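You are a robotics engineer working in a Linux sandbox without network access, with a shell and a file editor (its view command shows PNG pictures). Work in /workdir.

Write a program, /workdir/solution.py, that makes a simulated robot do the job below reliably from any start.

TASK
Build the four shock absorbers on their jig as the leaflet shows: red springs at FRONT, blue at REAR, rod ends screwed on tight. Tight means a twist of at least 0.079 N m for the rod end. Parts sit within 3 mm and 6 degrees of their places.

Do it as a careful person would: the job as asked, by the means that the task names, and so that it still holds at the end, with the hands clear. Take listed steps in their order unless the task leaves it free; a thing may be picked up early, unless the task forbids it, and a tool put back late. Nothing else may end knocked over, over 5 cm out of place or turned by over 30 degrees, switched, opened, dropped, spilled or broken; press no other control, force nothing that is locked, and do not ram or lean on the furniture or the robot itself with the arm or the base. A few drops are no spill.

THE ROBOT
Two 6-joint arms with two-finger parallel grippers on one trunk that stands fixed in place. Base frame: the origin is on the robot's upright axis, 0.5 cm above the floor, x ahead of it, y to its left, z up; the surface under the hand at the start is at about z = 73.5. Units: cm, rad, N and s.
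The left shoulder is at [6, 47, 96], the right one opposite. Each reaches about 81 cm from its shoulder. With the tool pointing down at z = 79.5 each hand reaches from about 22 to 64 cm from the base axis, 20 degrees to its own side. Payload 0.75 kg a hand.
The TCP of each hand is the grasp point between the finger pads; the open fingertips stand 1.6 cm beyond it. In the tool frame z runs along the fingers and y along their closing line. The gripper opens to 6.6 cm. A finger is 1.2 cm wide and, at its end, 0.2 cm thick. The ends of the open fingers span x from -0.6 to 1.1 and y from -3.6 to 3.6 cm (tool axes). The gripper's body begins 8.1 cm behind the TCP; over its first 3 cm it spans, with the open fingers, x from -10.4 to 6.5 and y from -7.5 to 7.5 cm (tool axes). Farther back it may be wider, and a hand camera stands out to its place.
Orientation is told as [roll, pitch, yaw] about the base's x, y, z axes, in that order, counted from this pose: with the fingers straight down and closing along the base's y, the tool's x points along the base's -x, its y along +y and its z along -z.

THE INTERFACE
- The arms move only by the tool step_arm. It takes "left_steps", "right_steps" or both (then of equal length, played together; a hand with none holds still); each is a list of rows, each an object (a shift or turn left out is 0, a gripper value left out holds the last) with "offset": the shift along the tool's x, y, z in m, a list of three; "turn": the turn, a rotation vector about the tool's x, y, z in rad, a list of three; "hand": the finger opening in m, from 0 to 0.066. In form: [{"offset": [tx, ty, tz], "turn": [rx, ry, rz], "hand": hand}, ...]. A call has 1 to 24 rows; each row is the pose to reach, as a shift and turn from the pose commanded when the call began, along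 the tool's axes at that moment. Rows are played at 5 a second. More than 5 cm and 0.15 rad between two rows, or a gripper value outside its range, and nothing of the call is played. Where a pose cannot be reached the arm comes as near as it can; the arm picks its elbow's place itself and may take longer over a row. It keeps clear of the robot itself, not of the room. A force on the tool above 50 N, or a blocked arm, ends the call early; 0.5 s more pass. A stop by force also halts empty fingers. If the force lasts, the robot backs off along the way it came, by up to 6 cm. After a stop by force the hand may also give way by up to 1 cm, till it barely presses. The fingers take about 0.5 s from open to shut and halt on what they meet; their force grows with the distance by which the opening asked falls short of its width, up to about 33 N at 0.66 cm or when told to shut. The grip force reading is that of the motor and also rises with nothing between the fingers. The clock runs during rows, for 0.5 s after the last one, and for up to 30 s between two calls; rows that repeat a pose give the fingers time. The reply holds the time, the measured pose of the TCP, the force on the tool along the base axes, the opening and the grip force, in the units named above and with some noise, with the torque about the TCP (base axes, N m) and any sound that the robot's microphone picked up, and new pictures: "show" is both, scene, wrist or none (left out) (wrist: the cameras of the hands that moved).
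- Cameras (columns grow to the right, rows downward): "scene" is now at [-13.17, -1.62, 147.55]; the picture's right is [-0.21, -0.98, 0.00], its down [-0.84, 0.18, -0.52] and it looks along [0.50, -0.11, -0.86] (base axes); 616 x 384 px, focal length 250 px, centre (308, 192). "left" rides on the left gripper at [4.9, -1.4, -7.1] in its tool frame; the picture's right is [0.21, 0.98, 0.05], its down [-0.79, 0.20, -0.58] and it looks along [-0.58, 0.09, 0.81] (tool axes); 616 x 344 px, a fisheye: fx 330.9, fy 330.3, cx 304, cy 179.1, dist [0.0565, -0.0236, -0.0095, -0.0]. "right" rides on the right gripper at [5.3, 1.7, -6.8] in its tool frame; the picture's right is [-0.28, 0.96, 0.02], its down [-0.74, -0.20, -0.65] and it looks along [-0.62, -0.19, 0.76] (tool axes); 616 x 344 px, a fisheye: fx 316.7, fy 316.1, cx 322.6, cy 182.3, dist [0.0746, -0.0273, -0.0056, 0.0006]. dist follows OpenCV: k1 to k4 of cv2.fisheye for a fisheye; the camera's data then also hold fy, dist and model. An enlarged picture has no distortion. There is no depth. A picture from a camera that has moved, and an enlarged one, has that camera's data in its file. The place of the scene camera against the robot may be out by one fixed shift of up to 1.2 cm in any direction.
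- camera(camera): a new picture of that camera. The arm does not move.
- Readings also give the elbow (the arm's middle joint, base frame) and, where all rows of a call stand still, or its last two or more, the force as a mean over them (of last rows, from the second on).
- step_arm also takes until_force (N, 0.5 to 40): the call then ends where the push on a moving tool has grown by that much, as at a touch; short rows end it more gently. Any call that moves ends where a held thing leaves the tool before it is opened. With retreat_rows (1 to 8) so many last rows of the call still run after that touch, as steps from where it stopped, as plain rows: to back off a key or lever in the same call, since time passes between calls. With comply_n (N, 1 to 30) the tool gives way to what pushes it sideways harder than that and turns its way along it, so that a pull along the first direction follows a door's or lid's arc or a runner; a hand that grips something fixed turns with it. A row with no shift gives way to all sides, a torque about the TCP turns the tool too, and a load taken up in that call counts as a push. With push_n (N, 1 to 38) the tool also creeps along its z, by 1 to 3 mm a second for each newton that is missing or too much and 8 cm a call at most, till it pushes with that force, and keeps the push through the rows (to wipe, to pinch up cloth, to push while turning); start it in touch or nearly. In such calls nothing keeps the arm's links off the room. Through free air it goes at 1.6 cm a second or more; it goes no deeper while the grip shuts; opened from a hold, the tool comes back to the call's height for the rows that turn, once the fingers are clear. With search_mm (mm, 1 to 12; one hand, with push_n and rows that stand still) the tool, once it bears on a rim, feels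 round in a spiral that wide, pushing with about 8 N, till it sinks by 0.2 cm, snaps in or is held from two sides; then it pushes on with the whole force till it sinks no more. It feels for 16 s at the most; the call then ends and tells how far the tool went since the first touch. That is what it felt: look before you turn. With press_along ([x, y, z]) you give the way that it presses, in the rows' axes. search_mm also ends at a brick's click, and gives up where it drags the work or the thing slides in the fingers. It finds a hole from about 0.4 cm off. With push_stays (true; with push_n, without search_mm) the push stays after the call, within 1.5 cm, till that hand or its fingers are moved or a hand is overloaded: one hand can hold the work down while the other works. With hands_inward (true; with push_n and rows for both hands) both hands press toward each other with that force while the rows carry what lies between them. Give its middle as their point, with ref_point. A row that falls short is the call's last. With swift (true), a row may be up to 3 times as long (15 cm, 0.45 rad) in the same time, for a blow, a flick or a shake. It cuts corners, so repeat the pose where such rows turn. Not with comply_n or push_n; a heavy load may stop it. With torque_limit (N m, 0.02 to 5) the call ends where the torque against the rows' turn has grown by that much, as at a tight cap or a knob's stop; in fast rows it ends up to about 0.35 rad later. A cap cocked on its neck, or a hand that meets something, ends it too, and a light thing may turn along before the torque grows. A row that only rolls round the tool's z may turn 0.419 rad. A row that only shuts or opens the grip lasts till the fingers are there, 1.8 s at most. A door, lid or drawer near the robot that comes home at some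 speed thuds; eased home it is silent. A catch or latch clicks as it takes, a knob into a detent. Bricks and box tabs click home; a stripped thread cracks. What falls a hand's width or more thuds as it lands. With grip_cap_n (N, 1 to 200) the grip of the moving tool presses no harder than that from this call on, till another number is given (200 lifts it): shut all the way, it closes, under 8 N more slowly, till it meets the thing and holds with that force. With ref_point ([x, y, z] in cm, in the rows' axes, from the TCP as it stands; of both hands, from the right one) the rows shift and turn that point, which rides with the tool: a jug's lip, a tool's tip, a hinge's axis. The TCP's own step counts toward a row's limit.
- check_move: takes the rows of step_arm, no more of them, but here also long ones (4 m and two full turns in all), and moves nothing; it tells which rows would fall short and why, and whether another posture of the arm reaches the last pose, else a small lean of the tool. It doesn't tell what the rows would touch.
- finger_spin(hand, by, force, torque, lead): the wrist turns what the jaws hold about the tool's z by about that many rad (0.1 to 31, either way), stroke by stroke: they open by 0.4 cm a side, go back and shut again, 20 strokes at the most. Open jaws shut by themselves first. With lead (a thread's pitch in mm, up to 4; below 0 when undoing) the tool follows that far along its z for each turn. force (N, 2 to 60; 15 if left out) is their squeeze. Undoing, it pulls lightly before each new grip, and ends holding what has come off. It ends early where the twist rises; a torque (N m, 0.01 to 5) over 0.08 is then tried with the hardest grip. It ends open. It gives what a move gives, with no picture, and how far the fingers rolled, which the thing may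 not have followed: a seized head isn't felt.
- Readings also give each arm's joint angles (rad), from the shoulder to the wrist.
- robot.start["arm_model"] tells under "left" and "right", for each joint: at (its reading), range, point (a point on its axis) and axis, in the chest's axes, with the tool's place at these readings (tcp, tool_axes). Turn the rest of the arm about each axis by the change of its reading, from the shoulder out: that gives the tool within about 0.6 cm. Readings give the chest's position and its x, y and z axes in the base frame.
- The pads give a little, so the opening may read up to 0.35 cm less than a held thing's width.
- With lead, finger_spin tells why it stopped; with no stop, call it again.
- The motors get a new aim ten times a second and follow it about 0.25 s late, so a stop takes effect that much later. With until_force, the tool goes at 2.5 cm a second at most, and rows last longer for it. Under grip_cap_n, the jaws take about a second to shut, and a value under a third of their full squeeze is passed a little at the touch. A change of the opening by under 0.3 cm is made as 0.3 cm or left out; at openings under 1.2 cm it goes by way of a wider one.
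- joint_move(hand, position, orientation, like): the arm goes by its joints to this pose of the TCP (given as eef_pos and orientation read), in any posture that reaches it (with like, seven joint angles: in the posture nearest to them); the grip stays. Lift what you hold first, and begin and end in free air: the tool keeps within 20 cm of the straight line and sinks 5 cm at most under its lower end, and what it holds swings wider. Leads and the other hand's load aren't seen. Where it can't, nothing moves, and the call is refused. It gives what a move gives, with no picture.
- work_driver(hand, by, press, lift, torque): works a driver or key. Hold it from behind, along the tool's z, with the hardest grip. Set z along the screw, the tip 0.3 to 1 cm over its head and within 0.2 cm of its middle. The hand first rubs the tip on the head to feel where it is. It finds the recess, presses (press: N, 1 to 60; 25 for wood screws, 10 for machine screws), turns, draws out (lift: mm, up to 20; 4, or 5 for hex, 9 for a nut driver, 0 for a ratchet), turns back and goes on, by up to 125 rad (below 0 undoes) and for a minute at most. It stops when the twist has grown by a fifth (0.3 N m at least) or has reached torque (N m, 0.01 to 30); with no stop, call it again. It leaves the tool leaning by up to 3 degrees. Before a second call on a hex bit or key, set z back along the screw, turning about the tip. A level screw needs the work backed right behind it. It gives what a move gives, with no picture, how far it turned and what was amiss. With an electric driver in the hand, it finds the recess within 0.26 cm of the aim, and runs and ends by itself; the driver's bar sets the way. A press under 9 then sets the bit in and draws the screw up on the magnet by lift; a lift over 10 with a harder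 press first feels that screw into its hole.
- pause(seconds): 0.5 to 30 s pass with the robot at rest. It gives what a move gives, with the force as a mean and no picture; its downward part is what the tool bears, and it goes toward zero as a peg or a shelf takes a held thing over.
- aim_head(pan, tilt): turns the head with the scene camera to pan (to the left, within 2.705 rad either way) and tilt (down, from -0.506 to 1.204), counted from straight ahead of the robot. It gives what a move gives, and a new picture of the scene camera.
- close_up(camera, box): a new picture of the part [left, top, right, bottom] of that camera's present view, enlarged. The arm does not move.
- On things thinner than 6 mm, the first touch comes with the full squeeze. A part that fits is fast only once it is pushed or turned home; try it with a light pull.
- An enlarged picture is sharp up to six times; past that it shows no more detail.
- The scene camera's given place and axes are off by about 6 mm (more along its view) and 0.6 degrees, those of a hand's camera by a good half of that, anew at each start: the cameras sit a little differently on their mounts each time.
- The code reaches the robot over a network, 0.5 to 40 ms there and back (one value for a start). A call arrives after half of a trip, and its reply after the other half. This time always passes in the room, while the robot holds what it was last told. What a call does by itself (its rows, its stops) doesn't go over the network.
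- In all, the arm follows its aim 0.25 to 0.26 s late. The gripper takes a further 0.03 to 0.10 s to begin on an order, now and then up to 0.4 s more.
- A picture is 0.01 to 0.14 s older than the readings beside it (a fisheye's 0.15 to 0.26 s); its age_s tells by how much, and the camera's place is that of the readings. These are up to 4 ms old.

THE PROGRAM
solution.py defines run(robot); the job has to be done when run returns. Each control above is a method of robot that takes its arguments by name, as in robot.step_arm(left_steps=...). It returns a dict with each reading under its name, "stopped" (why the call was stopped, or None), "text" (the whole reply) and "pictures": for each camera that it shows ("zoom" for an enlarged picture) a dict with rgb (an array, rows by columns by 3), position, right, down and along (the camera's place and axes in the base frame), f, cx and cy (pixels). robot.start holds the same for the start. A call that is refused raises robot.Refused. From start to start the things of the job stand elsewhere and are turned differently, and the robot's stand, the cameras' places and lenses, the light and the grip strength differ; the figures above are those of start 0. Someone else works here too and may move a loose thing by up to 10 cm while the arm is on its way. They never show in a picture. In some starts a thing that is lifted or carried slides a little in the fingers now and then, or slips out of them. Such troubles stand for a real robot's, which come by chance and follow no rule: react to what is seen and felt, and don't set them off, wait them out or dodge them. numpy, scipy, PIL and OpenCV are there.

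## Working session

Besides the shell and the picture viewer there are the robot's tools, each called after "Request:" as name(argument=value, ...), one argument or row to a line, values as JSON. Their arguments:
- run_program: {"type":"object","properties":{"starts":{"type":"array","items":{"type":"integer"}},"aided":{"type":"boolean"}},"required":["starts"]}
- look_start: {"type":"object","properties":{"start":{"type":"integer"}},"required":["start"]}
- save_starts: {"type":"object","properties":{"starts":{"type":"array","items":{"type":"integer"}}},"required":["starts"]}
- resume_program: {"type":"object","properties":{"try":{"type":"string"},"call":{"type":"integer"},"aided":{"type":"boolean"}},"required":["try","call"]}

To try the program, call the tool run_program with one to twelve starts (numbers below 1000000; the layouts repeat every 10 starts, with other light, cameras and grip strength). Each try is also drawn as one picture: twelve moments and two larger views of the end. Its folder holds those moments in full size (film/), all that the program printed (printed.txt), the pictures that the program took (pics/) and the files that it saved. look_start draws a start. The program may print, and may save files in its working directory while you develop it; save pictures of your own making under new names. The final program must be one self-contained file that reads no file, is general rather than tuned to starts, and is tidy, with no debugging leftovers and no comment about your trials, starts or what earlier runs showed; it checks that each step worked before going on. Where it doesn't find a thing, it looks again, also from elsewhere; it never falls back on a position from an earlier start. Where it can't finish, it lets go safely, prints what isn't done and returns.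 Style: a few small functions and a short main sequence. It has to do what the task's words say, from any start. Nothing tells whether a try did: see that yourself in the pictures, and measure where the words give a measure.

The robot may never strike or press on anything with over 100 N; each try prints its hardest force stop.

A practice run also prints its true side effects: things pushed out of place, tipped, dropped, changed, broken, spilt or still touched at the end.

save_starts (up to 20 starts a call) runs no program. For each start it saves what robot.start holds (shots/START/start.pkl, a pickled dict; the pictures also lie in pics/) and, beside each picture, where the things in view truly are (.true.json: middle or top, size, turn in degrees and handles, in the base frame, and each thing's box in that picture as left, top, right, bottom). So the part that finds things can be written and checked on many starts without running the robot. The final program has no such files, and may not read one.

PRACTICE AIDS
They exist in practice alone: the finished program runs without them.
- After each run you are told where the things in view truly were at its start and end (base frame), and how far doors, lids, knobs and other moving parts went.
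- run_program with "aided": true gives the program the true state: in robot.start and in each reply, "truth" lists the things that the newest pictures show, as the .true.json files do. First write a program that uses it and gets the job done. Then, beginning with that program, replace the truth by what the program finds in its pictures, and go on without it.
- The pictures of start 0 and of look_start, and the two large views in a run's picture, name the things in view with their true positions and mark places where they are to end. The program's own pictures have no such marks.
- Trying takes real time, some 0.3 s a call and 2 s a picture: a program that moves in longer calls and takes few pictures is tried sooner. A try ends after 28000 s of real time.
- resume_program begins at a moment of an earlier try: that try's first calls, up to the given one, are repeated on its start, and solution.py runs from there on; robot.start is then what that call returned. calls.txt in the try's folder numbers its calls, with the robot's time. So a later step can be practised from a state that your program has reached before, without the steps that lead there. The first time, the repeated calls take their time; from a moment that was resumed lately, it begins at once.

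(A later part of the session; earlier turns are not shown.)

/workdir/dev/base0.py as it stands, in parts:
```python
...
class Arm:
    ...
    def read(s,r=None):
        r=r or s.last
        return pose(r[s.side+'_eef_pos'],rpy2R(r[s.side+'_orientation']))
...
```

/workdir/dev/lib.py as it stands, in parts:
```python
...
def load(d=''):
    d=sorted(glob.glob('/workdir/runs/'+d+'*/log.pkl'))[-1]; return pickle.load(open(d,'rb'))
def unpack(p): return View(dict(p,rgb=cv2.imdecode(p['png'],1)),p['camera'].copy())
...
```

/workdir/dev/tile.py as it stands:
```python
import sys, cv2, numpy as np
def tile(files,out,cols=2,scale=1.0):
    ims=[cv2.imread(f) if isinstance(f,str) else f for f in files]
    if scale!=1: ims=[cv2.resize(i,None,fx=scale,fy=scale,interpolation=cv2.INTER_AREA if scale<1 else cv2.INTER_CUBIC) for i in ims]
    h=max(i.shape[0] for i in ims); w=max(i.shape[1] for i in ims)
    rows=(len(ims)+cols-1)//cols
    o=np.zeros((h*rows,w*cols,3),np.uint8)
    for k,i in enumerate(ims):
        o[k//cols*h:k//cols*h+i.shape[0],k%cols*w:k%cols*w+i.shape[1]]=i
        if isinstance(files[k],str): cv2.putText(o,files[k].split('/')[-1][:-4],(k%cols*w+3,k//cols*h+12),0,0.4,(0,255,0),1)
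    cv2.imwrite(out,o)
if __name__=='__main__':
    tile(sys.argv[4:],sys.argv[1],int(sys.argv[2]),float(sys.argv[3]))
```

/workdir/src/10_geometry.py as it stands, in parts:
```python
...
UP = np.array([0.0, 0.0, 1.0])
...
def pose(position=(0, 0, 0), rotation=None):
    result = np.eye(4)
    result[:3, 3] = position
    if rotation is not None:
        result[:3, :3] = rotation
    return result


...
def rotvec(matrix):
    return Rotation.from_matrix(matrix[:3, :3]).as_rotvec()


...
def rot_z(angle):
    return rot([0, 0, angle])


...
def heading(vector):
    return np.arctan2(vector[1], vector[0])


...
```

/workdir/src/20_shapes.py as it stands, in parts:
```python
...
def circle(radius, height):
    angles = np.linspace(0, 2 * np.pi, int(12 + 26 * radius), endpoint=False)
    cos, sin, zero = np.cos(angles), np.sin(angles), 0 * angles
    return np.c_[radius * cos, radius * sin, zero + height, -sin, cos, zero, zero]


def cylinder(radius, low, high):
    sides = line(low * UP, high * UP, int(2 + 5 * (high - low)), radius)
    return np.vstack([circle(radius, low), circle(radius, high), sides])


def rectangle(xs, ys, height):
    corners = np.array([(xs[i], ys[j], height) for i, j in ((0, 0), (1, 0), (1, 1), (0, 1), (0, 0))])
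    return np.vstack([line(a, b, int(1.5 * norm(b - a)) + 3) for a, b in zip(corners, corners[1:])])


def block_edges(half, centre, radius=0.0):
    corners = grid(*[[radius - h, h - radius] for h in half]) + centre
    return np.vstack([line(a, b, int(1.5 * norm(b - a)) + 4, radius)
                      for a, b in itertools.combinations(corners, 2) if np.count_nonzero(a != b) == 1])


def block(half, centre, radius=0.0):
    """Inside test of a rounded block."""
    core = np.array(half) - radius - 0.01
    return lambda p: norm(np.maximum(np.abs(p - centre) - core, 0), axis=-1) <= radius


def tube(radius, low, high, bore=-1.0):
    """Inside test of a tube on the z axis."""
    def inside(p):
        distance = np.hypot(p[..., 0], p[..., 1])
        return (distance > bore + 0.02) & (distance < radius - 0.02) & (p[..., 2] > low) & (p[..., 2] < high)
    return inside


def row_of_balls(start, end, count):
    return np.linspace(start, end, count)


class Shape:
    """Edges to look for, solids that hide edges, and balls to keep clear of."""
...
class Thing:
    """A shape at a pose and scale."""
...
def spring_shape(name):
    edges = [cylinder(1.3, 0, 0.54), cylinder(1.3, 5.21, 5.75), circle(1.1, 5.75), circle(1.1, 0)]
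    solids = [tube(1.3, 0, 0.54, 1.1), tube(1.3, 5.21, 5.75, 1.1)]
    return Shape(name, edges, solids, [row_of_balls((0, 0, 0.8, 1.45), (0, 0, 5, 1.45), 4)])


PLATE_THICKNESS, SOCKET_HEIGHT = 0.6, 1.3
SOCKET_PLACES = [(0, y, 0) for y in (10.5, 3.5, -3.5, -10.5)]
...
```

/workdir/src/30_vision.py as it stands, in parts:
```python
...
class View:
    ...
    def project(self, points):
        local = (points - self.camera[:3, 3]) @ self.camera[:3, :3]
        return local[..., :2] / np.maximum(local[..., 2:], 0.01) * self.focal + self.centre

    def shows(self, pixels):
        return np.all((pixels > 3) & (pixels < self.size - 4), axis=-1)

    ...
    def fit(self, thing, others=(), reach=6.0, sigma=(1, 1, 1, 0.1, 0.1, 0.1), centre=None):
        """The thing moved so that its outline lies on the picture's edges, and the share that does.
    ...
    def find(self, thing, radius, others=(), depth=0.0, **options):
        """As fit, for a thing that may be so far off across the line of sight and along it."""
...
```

View /workdir/dev/a.png

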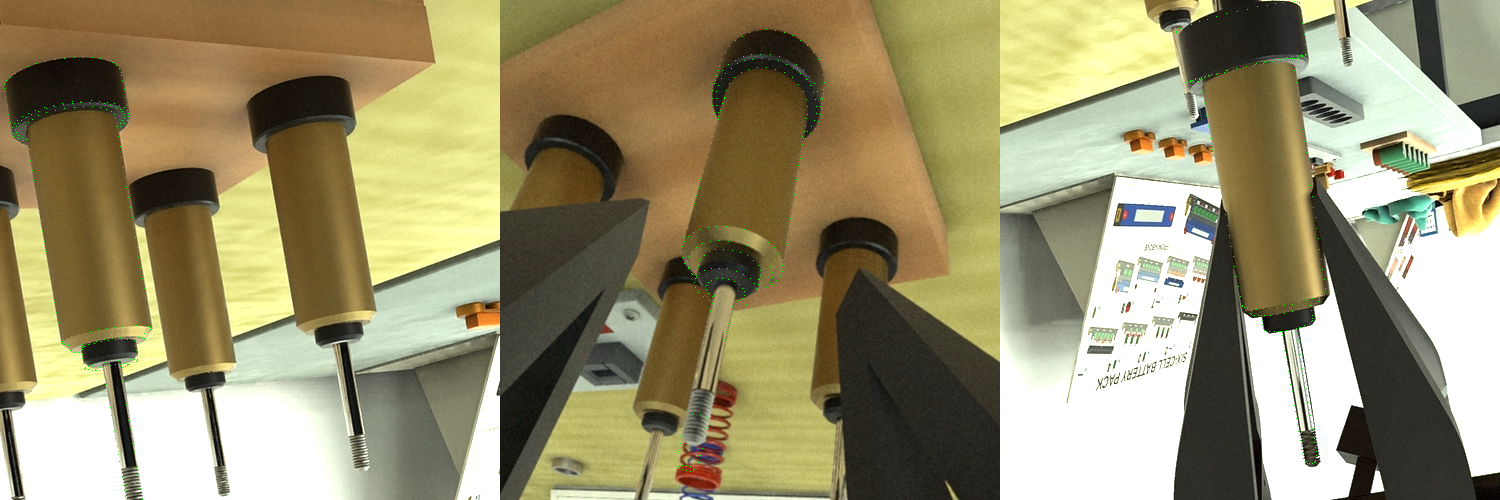

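View /workdir/dev/b.png

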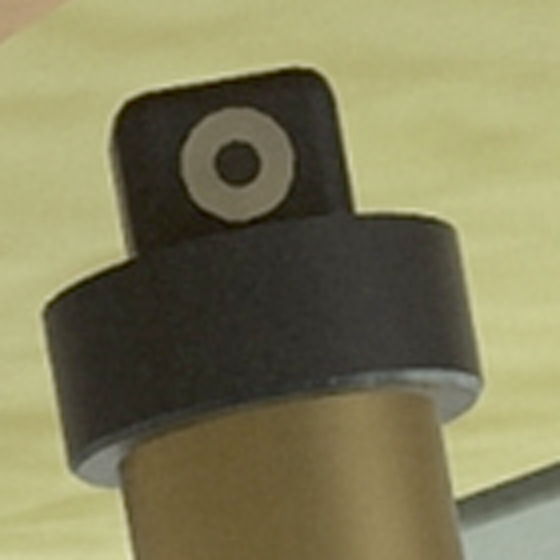

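```bash
cd /workdir && python - <<'E'
s=open('/workdir/src/20_shapes.py').read()
a=s.index('PLATE_THICKNESS, SOCKET_HEIGHT')
s=s[:a]+'''def eye_edges(block_size, ring_height):
    """Edges of a flat eye with a metal ring on each face."""
    rings = [circle(radius, side * (block_size[0][1] + 0.005)) for radius in (0.35, 0.143) for side in (1, -1)]
    return block_edges(*block_size), np.vstack(rings)[:, [0, 2, 1, 3, 5, 4, 6]] + np.eye(7)[2] * ring_height


PLATE_THICKNESS, SOCKET_HEIGHT = 0.58, 1.3
PLATE = ((4.2, 14.99, PLATE_THICKNESS / 2), (-0.04, 0, -PLATE_THICKNESS / 2))
SOCKET_PLACES = [(0, y, 0) for y in (10.5, 3.5, -3.5, -10.5)]
SOCKET_BLOCKS = [((1.15, 1.45, SOCKET_HEIGHT / 2), place + SOCKET_HEIGHT / 2 * UP) for place in SOCKET_PLACES]
JIG = Shape("jig",
            [block_edges(*PLATE), rectangle((-3.59, -2), (1.8, 12.2), 0), rectangle((-3.59, -2), (-12.2, -1.8), 0),
             *[block_edges(*socket) for socket in SOCKET_BLOCKS],
             *[rectangle((-0.42, 0.42), (y - 0.75, y + 0.75), 1.14) for _, y, _ in SOCKET_PLACES]],
            [block(*PLATE), *[block(half - 0.08 * UP, centre - 0.08 * UP) for half, centre in SOCKET_BLOCKS]],
            [*[(*edge[:3], 0.45) for edge in rectangle((-3.9, 3.9), (-14.7, 14.7), -0.3)],
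             *[(0, y, 0.3, 1.9) for _, y, _ in SOCKET_PLACES]])

COLLAR = Shape("collar", [cylinder(1.4, 0, 0.88), circle(1.052, 0.88), circle(0.99, 0.82), circle(0.99, 0.06)],
               [tube(1.4, 0, 0.88, 1.04)], [(0, 0, 0.1, 1.5)])
CUP = Shape("cup", [cylinder(1.35, 0, 0.6), cylinder(0.65, 0.6, 1.2), circle(0.21, 1.2)],
            [tube(1.35, 0, 0.6), tube(0.65, 0, 1.2)], [(0, 0, 0.1, 1.4)])
RED_SPRING, BLUE_SPRING = spring_shape("red spring"), spring_shape("blue spring")

ROD_HEAD, DAMPER_EYE = ((0.7, 0.33, 0.635), 1.765 * UP, 0.165), ((0.68, 0.33, 0.7), 0.7 * UP, 0.165)
ROD_END = Shape("rod end", [cylinder(0.547, 0, 1.13), *eye_edges(ROD_HEAD, 1.807)],
                [tube(0.547, 0, 1.13), block(*ROD_HEAD)], [(0, 0, 0.55, 0.7), (0, 0, 1.75, 0.8)])

DAMPER_STEPS = [(1.25, 1.2, 2.08), (0.95, 2.1, 6.64), (0.57, 6.84, 7.26), (0.17, 7.32, 9.81), (0.165, 9.81, 10.6)]
DAMPER = Shape("damper", [*[cylinder(*step) for step in DAMPER_STEPS], circle(0.79, 6.84), *eye_edges(DAMPER_EYE, 0.58)],
               [*[tube(*step) for step in DAMPER_STEPS], tube(0.79, 6, 6.84), block(*DAMPER_EYE)],
               [(0, 0, 0.7, 0.8), row_of_balls((0, 0, 1.8, 1.3), (0, 0, 6.3, 1.05), 5),
                row_of_balls((0, 0, 7.5, 0.3), (0, 0, 10.4, 0.3), 6)])


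'''
open('/workdir/src/20_shapes.py','w').write(s)
E
cd dev; cat > t.py <<'E'
from lib import *
R,C=load('015'); S=.941
truth=dict(collar=[(36,-1.6),(31.1,-10.7),(59.7,-14.4),(65.4,-11.2)],cup=[(42.9,-22.1),(40.4,-9.1),(63.7,-23.1)],spring=[(53.3,10.3),(61.9,5),(53.3,19.6)],damper=[(41.5,16.1),(35.5,15.8)])
Jw=pose((47.02,-2.33,74.1+.58*S),rot_z(-.03)); out={k:[] for k in truth}
for r in R:
    if r['tag']!='cal': continue
    v=unpack(r['view']); j0=Thing(JIG,pose(r['seen'][:3,3],rot_z(heading(r['seen'][:,0]))),S/1.0134); j,q=v.find(j0,8,depth=3,sigma=[5]*3+[.003]*3); j,q=v.fit(j,sigma=[5]*6); print(round(q,2),np.degrees(rotvec(j.pose)).round(1),end=' ')
    Cj=inv(j.pose)@v.camera; v.camera=Jw@pose(Cj[:3,3]*1.0134,Cj[:3,:3])
    for k,sh in (('collar',COLLAR),('cup',CUP),('spring',RED_SPRING),('damper',DAMPER)):
        for xy in truth[k]:
            t=Thing(sh,pose((*xy,74.1+.62*(k=='damper'))),S)
            if not v.shows(v.project(t.middle)): continue
            t2,q=v.find(t,.8,depth=1,sigma=(2,2,2,.001,.001,.001))
            if q>.5: out[k].append((v.camera[2,3]-t.pose[2,3])/(v.camera[2,3]-t2.pose[2,3]))
print()
for k,o in out.items(): print(k,np.median(o).round(4),np.sort(o))
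E
python t.py
```

```text
0.84 [-0.3 -0.3 -4. ] 0.82 [ 0.1 -1.3 -3.4] 0.68 [-0.6 -0.7 -3.7] 0.86 [-0.4 -1.9 -3.5] 0.73 [-0.4 -0.7 -3.8] 0.88 [-0.5 -0.2 -3.9] 0.91 [ 0.5  0.3 -0.9] 0.93 [ 0.4 -0.  -1.4] 0.77 [ 0.6 -4.6 -1.2] 0.93 [ 0.4 -0.8 -1.4] 0.93 [ 0.6  0.1 -1.2] 0.82 [ 0.6 -0.3 -1.2] 
collar 1.0185 [0.859 0.872 0.946 1.    1.008 1.008 1.012 1.013 1.015 1.015 1.015 1.017 1.017 1.018 1.019 1.021 1.022 1.022 1.022 1.022 1.026 1.026 1.027 1.027 1.027 1.028 1.029 1.034]
cup 1.0349 [1.013 1.014 1.016 1.029 1.03  1.033 1.033 1.037 1.043 1.049 1.05  1.062 1.1   1.121]
spring 0.9234 [0.775 0.817 0.82  0.86  0.864 0.888 0.909 0.917 0.917 0.918 0.92  0.922 0.922 0.923 0.925 0.926 0.926 0.926 0.929 0.933 0.933 0.936 0.937 0.939 0.94  0.958 1.042]
damper 1.0133 [1.011 1.013 1.013 1.018 1.023]
```

```bash
cd /workdir && ls -la . src dev runs && cat mk.sh && cat src/10_geometry.py src/20_shapes.py
```

```text
.:
total 76
drwxr-xr-x  8 agent agent  4096 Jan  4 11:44 .
drwxr-xr-x 22 root  root   4096 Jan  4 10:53 ..
drwxr-xr-x  2 agent agent  4096 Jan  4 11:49 dev
-rwxr-xr-x  1 agent agent    73 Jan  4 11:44 mk.sh
drwxr-xr-x  2 agent agent  4096 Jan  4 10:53 pics
drwxr-xr-x 26 agent agent  4096 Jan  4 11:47 runs
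drwxr-xr-x 22 agent agent  4096 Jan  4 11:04 shots
-rw-r--r--  1 agent agent 39559 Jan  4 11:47 solution.py
drwxr-xr-x  2 agent agent  4096 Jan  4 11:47 src
drwxr-xr-x  3 agent agent  4096 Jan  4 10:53 start0

dev:
total 39788
drwxr-xr-x 2 agent agent     4096 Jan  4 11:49 .
drwxr-xr-x 8 agent agent     4096 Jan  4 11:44 ..
-rw-r--r-- 1 agent agent  1096505 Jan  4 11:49 a.png
-rw-r--r-- 1 agent agent   263191 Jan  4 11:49 b.png
-rw-r--r-- 1 agent agent     5536 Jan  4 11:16 base0.py
-rw-r--r-- 1 agent agent  2168196 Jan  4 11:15 c.png
-rw-r--r-- 1 agent agent      686 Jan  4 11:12 cal1.py
-rw-r--r-- 1 agent agent     2826 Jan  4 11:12 cal2.py
-rw-r--r-- 1 agent agent   677248 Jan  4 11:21 cal3.pkl
-rw-r--r-- 1 agent agent     1684 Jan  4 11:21 cal3.py
-rw-r--r-- 1 agent agent     1923 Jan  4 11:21 cal4.py
-rw-r--r-- 1 agent agent     1611 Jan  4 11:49 cal5.py
-rw-r--r-- 1 agent agent     1997 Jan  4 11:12 efit.py
-rw-r--r-- 1 agent agent      805 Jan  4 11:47 exp.py
-rw-r--r-- 1 agent agent     1849 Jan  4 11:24 fing.py
-rw-r--r-- 1 agent agent     3033 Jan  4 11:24 fing2.py
-rw-r--r-- 1 agent agent     1455 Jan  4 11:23 fr.py
-rw-r--r-- 1 agent agent     1093 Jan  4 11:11 kin.py
-rw-r--r-- 1 agent agent     3391 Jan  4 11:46 lib.py
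-rw-r--r-- 1 agent agent  2063825 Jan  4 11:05 m1.png
-rw-r--r-- 1 agent agent     1397 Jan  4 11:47 m1.py
-rw-r--r-- 1 agent agent  1371772 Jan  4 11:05 m2.png
-rw-r--r-- 1 agent agent      552 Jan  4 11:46 m_pan.py
-rw-r--r-- 1 agent agent     1052 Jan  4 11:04 mont.py
-rw-r--r-- 1 agent agent     1157 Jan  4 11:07 ortho.py
-rw-r--r-- 1 agent agent 32974428 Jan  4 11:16 parts0.pkl
-rw-r--r-- 1 agent agent     2897 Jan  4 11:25 sf1.py
-rw-r--r-- 1 agent agent     2397 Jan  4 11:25 sf2.py
-rw-r--r-- 1 agent agent     1878 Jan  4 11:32 sf3.py
-rw-r--r-- 1 agent agent     2513 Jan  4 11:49 sf4.py
-rw-r--r-- 1 agent agent      257 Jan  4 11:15 show.py
-rw-r--r-- 1 agent agent     1288 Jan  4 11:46 spy.py
-rw-r--r-- 1 agent agent     1129 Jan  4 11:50 t.py
-rw-r--r-- 1 agent agent      759 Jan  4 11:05 tile.py

runs:
total 104
drwxr-xr-x 26 agent agent 4096 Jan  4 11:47 .
drwxr-xr-x  8 agent agent 4096 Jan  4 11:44 ..
drwxr-xr-x  3 agent agent 4096 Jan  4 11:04 002_start1
drwxr-xr-x  4 agent agent 4096 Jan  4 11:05 003_start0
drwxr-xr-x  4 agent agent 4096 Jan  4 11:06 004_start0
drwxr-xr-x  4 agent agent 4096 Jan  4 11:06 004_start1
drwxr-xr-x  4 agent agent 4096 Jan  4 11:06 004_start2
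drwxr-xr-x  4 agent agent 4096 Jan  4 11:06 004_start3
drwxr-xr-x  4 agent agent 4096 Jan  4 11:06 004_start4
drwxr-xr-x  4 agent agent 4096 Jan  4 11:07 004_start5
drwxr-xr-x  4 agent agent 4096 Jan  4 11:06 004_start6
drwxr-xr-x  4 agent agent 4096 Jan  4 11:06 004_start7
drwxr-xr-x  4 agent agent 4096 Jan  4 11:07 004_start8
drwxr-xr-x  4 agent agent 4096 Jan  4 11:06 004_start9
drwxr-xr-x  4 agent agent 4096 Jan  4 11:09 005_start0
drwxr-xr-x  4 agent agent 4096 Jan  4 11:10 006_start0
drwxr-xr-x  4 agent agent 4096 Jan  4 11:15 007_start0
drwxr-xr-x  4 agent agent 4096 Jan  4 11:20 008_start0
drwxr-xr-x  4 agent agent 4096 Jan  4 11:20 008_start3
drwxr-xr-x  4 agent agent 4096 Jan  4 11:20 008_start4
drwxr-xr-x  4 agent agent 4096 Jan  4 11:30 009_start0
drwxr-xr-x  4 agent agent 4096 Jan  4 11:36 010_start0
drwxr-xr-x  4 agent agent 4096 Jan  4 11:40 011_start0
drwxr-xr-x  4 agent agent 4096 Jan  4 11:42 012_start0
drwxr-xr-x  4 agent agent 4096 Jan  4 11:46 014_start11
drwxr-xr-x  4 agent agent 4096 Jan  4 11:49 015_start3

src:
total 52
drwxr-xr-x 2 agent agent 4096 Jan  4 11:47 .
drwxr-xr-x 8 agent agent 4096 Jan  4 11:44 ..
-rw-r--r-- 1 agent agent 2481 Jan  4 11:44 10_geometry.py
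-rw-r--r-- 1 agent agent 7284 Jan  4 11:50 20_shapes.py
-rw-r--r-- 1 agent agent 7610 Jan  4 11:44 30_vision.py
-rw-r--r-- 1 agent agent 9679 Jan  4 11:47 40_arm.py
-rw-r--r-- 1 agent agent 5586 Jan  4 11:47 50_calibration.py
-rw-r--r-- 1 agent agent 3670 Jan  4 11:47 60_bench.py
#!/bin/sh
cd /workdir && cat src/[0-8]*.py dev/spy.py "$@" > solution.py
"""Builds four shock absorbers on their jig with two soft arms, guided by the cameras.

Lengths are in cm, angles in rad, poses are 4 x 4 matrices in the base frame.
"""
import itertools

import cv2
import numpy as np
from numpy.linalg import inv, norm
from scipy.optimize import least_squares
from scipy.spatial.distance import cdist
from scipy.spatial.transform import Rotation


class Setback(Exception):
    """A step did not work."""


# ---------------------------------------------------------------- geometry

UP = np.array([0.0, 0.0, 1.0])
FINGERS_DOWN = np.diag([-1.0, 1.0, -1.0])


def pose(position=(0, 0, 0), rotation=None):
    result = np.eye(4)
    result[:3, 3] = position
    if rotation is not None:
        result[:3, :3] = rotation
    return result


def rot(vector):
    return cv2.Rodrigues(np.asarray(vector, float))[0]


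def rotvec(matrix):
    return Rotation.from_matrix(matrix[:3, :3]).as_rotvec()


def rot_y(angle):
    return rot([0, angle, 0])


def rot_z(angle):
    return rot([0, 0, angle])


def unit(vectors):
    return vectors / (norm(vectors, axis=-1, keepdims=True) + 1e-12)


def wrap(angle, period=2 * np.pi):
    return (angle + period / 2) % period - period / 2


def heading(vector):
    return np.arctan2(vector[1], vector[0])


def tilt(frame):
    return np.arccos(np.clip(frame[2, 2], -1, 1))


def swing(start, end):
    """The least turn that takes one direction into the other."""
    axis = np.cross(start, end)
    return unit(axis) * np.arctan2(norm(axis), np.dot(start, end))


def apply(frame, points):
    return np.asarray(points, float) @ frame[:3, :3].T + frame[:3, 3]


def moved(frame, shift=(0, 0, 0), turn=(0, 0, 0), about=None):
    """The frame turned about a point (its origin by default) and shifted, along the base axes."""
    about = frame[:3, 3] if about is None else about
    rotation = rot(turn)
    return pose(about - rotation @ about + shift, rotation) @ frame


def raised(frame, height):
    return pose(height * UP) @ frame


def grid(*axes):
    return np.stack(np.meshgrid(*axes, indexing="ij"), -1).reshape(-1, len(axes))


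def span(half, step):
    count = int(np.ceil(half / step))
    return np.arange(-count, count + 1) * step


def placed(frame, balls):
    """Balls are rows of a centre and a radius."""
    return np.c_[apply(frame, balls[:, :3]), balls[:, 3]]


def gap(balls, others):
    return (cdist(balls[:, :3], others[:, :3]) - balls[:, 3:] - others[:, 3]).min(initial=np.inf)


# ---------------------------------------------------------------- shapes
# An edge sample is a point, a tangent and the signed radius by which the edge is rounded.

def line(start, end, count, radius=0.0):
    start, end = np.array(start, float), np.array(end, float)
    points = np.linspace(start, end, count + 2)[1:-1]
    return np.vstack([np.c_[points, np.tile([*unit(end - start), side], (count, 1))]
                      for side in {radius, -radius}])


def circle(radius, height):
    angles = np.linspace(0, 2 * np.pi, int(12 + 26 * radius), endpoint=False)
    cos, sin, zero = np.cos(angles), np.sin(angles), 0 * angles
    return np.c_[radius * cos, radius * sin, zero + height, -sin, cos, zero, zero]


def cylinder(radius, low, high):
    sides = line(low * UP, high * UP, int(2 + 5 * (high - low)), radius)
    return np.vstack([circle(radius, low), circle(radius, high), sides])


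def rectangle(xs, ys, height):
    corners = np.array([(xs[i], ys[j], height) for i, j in ((0, 0), (1, 0), (1, 1), (0, 1), (0, 0))])
    return np.vstack([line(a, b, int(1.5 * norm(b - a)) + 3) for a, b in zip(corners, corners[1:])])


def block_edges(half, centre, radius=0.0):
    corners = grid(*[[radius - h, h - radius] for h in half]) + centre
    return np.vstack([line(a, b, int(1.5 * norm(b - a)) + 4, radius)
                      for a, b in itertools.combinations(corners, 2) if np.count_nonzero(a != b) == 1])


def block(half, centre, radius=0.0):
    """Inside test of a rounded block."""
    core = np.array(half) - radius - 0.01
    return lambda p: norm(np.maximum(np.abs(p - centre) - core, 0), axis=-1) <= radius


def tube(radius, low, high, bore=-1.0):
    """Inside test of a tube on the z axis."""
    def inside(p):
        distance = np.hypot(p[..., 0], p[..., 1])
        return (distance > bore + 0.02) & (distance < radius - 0.02) & (p[..., 2] > low) & (p[..., 2] < high)
    return inside


def row_of_balls(start, end, count):
    return np.linspace(start, end, count)


class Shape:
    """Edges to look for, solids that hide edges, and balls to keep clear of."""

    def __init__(self, name, edges, solids, balls):
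        self.name, self.edges, self.solids, self.balls = name, np.vstack(edges), solids, np.vstack(balls)
        self.height = self.edges[:, 2].max()


class Thing:
    """A shape at a pose and scale."""

    def __init__(self, shape, frame, scale):
        self.shape, self.pose, self.scale = shape, frame, scale

    def at(self, frame):
        return Thing(self.shape, frame, self.scale)

    def point(self, height):
        return apply(self.pose, height * self.scale * UP)

    @property
    def middle(self):
        return self.point(self.shape.height / 2)

    @property
    def balls(self):
        return placed(self.pose, self.shape.balls * self.scale)

    def contains(self, points):
        local = apply(inv(self.pose), points) / self.scale
        return np.any([inside(local) for inside in self.shape.solids], axis=0)


def fingers_shape(width):
    """The fingertips in the tool frame, with balls round the whole hand."""
    edges, balls = [], [row_of_balls((x, -6, -10, 2.5), (x, 6, -10, 2.5), 5) for x in (-1.5, 1.5)]
    balls += [row_of_balls((0, 0, -14, 4.5), (0, 0, -20, 4.5), 3), (-8, -1.5, -13, 3.6), (-8, 1.5, -13, 3.6)]
    for side in (1, -1):
        tip, back, window = ((np.array(points) + (0, width / 2, 0)) * (1, side, 1) for points in (
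            [(-0.156, -0.01, 1.6), (0.85, -0.01, 1.6), (0.85, 0.16, 1.6), (-0.156, 0.16, 1.6)],
            [(-1.2, 0.281, -1.4), (1.435, 0.281, -1.4), (1.45, 1.44, -1.4), (-1.3, 1.44, -1.4)],
            [(0.24, 0.164, -0.19), (-0.185, 0.281, -1.4), (0.47, 0.281, -1.4)]))
        edges += [line(a, b, 20) for a, b in zip(tip, back)] + [line(tip[0], tip[1], 14), line(tip[1], tip[2], 3)]
        edges += [line(window[0], corner, 10) for corner in window[1:]]
        for depth in (0.1, 0.45, 0.9, 1.5, 2.3, 3.3, 4.6, 6.2, 8.0):
            radius, flare = min(0.09 + 0.17 * depth, 1.2), min(depth, 6.2)
            y = side * (width / 2 + 0.07 * flare + radius)
            balls.append(row_of_balls((radius - 0.2 - 0.4 * flare, y, 1.6 - depth, radius),
                                      (0.88 + 0.28 * flare - radius, y, 1.6 - depth, radius), 3))

    def inside(p):
        x, y, depth = p[..., 0], np.abs(p[..., 1]) - width / 2, 1.6 - p[..., 2]
        return ((depth > 0) & (depth < 7) & (y > 0.02 + 0.097 * depth) & (y < 0.13 + 0.427 * depth)
                & (x > -0.13 - 0.348 * depth) & (x < 0.82 + 0.195 * depth))
    return Shape("fingers", edges, [inside], balls)


def spring_shape(name):
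    edges = [cylinder(1.3, 0, 0.54), cylinder(1.3, 5.21, 5.75), circle(1.1, 5.75), circle(1.1, 0)]
    solids = [tube(1.3, 0, 0.54, 1.1), tube(1.3, 5.21, 5.75, 1.1)]
    return Shape(name, edges, solids, [row_of_balls((0, 0, 0.8, 1.45), (0, 0, 5, 1.45), 4)])


def eye_edges(block_size, ring_height):
    """Edges of a flat eye with a metal ring on each face."""
    rings = [circle(radius, side * (block_size[0][1] + 0.005)) for radius in (0.35, 0.143) for side in (1, -1)]
    return block_edges(*block_size), np.vstack(rings)[:, [0, 2, 1, 3, 5, 4, 6]] + np.eye(7)[2] * ring_height


PLATE_THICKNESS, SOCKET_HEIGHT = 0.58, 1.3
PLATE = ((4.2, 14.99, PLATE_THICKNESS / 2), (-0.04, 0, -PLATE_THICKNESS / 2))
SOCKET_PLACES = [(0, y, 0) for y in (10.5, 3.5, -3.5, -10.5)]
SOCKET_BLOCKS = [((1.15, 1.45, SOCKET_HEIGHT / 2), place + SOCKET_HEIGHT / 2 * UP) for place in SOCKET_PLACES]
JIG = Shape("jig",
            [block_edges(*PLATE), rectangle((-3.59, -2), (1.8, 12.2), 0), rectangle((-3.59, -2), (-12.2, -1.8), 0),
             *[block_edges(*socket) for socket in SOCKET_BLOCKS],
             *[rectangle((-0.42, 0.42), (y - 0.75, y + 0.75), 1.14) for _, y, _ in SOCKET_PLACES]],
            [block(*PLATE), *[block(half - 0.08 * UP, centre - 0.08 * UP) for half, centre in SOCKET_BLOCKS]],
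            [*[(*edge[:3], 0.45) for edge in rectangle((-3.9, 3.9), (-14.7, 14.7), -0.3)],
             *[(0, y, 0.3, 1.9) for _, y, _ in SOCKET_PLACES]])

COLLAR = Shape("collar", [cylinder(1.4, 0, 0.88), circle(1.052, 0.88), circle(0.99, 0.82), circle(0.99, 0.06)],
               [tube(1.4, 0, 0.88, 1.04)], [(0, 0, 0.1, 1.5)])
CUP = Shape("cup", [cylinder(1.35, 0, 0.6), cylinder(0.65, 0.6, 1.2), circle(0.21, 1.2)],
            [tube(1.35, 0, 0.6), tube(0.65, 0, 1.2)], [(0, 0, 0.1, 1.4)])
RED_SPRING, BLUE_SPRING = spring_shape("red spring"), spring_shape("blue spring")

ROD_HEAD, DAMPER_EYE = ((0.7, 0.33, 0.635), 1.765 * UP, 0.165), ((0.68, 0.33, 0.7), 0.7 * UP, 0.165)
ROD_END = Shape("rod end", [cylinder(0.547, 0, 1.13), *eye_edges(ROD_HEAD, 1.807)],
                [tube(0.547, 0, 1.13), block(*ROD_HEAD)], [(0, 0, 0.55, 0.7), (0, 0, 1.75, 0.8)])

DAMPER_STEPS = [(1.25, 1.2, 2.08), (0.95, 2.1, 6.64), (0.57, 6.84, 7.26), (0.17, 7.32, 9.81), (0.165, 9.81, 10.6)]
DAMPER = Shape("damper", [*[cylinder(*step) for step in DAMPER_STEPS], circle(0.79, 6.84), *eye_edges(DAMPER_EYE, 0.58)],
               [*[tube(*step) for step in DAMPER_STEPS], tube(0.79, 6, 6.84), block(*DAMPER_EYE)],
               [(0, 0, 0.7, 0.8), row_of_balls((0, 0, 1.8, 1.3), (0, 0, 6.3, 1.05), 5),
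                row_of_balls((0, 0, 7.5, 0.3), (0, 0, 10.4, 0.3), 6)])
```

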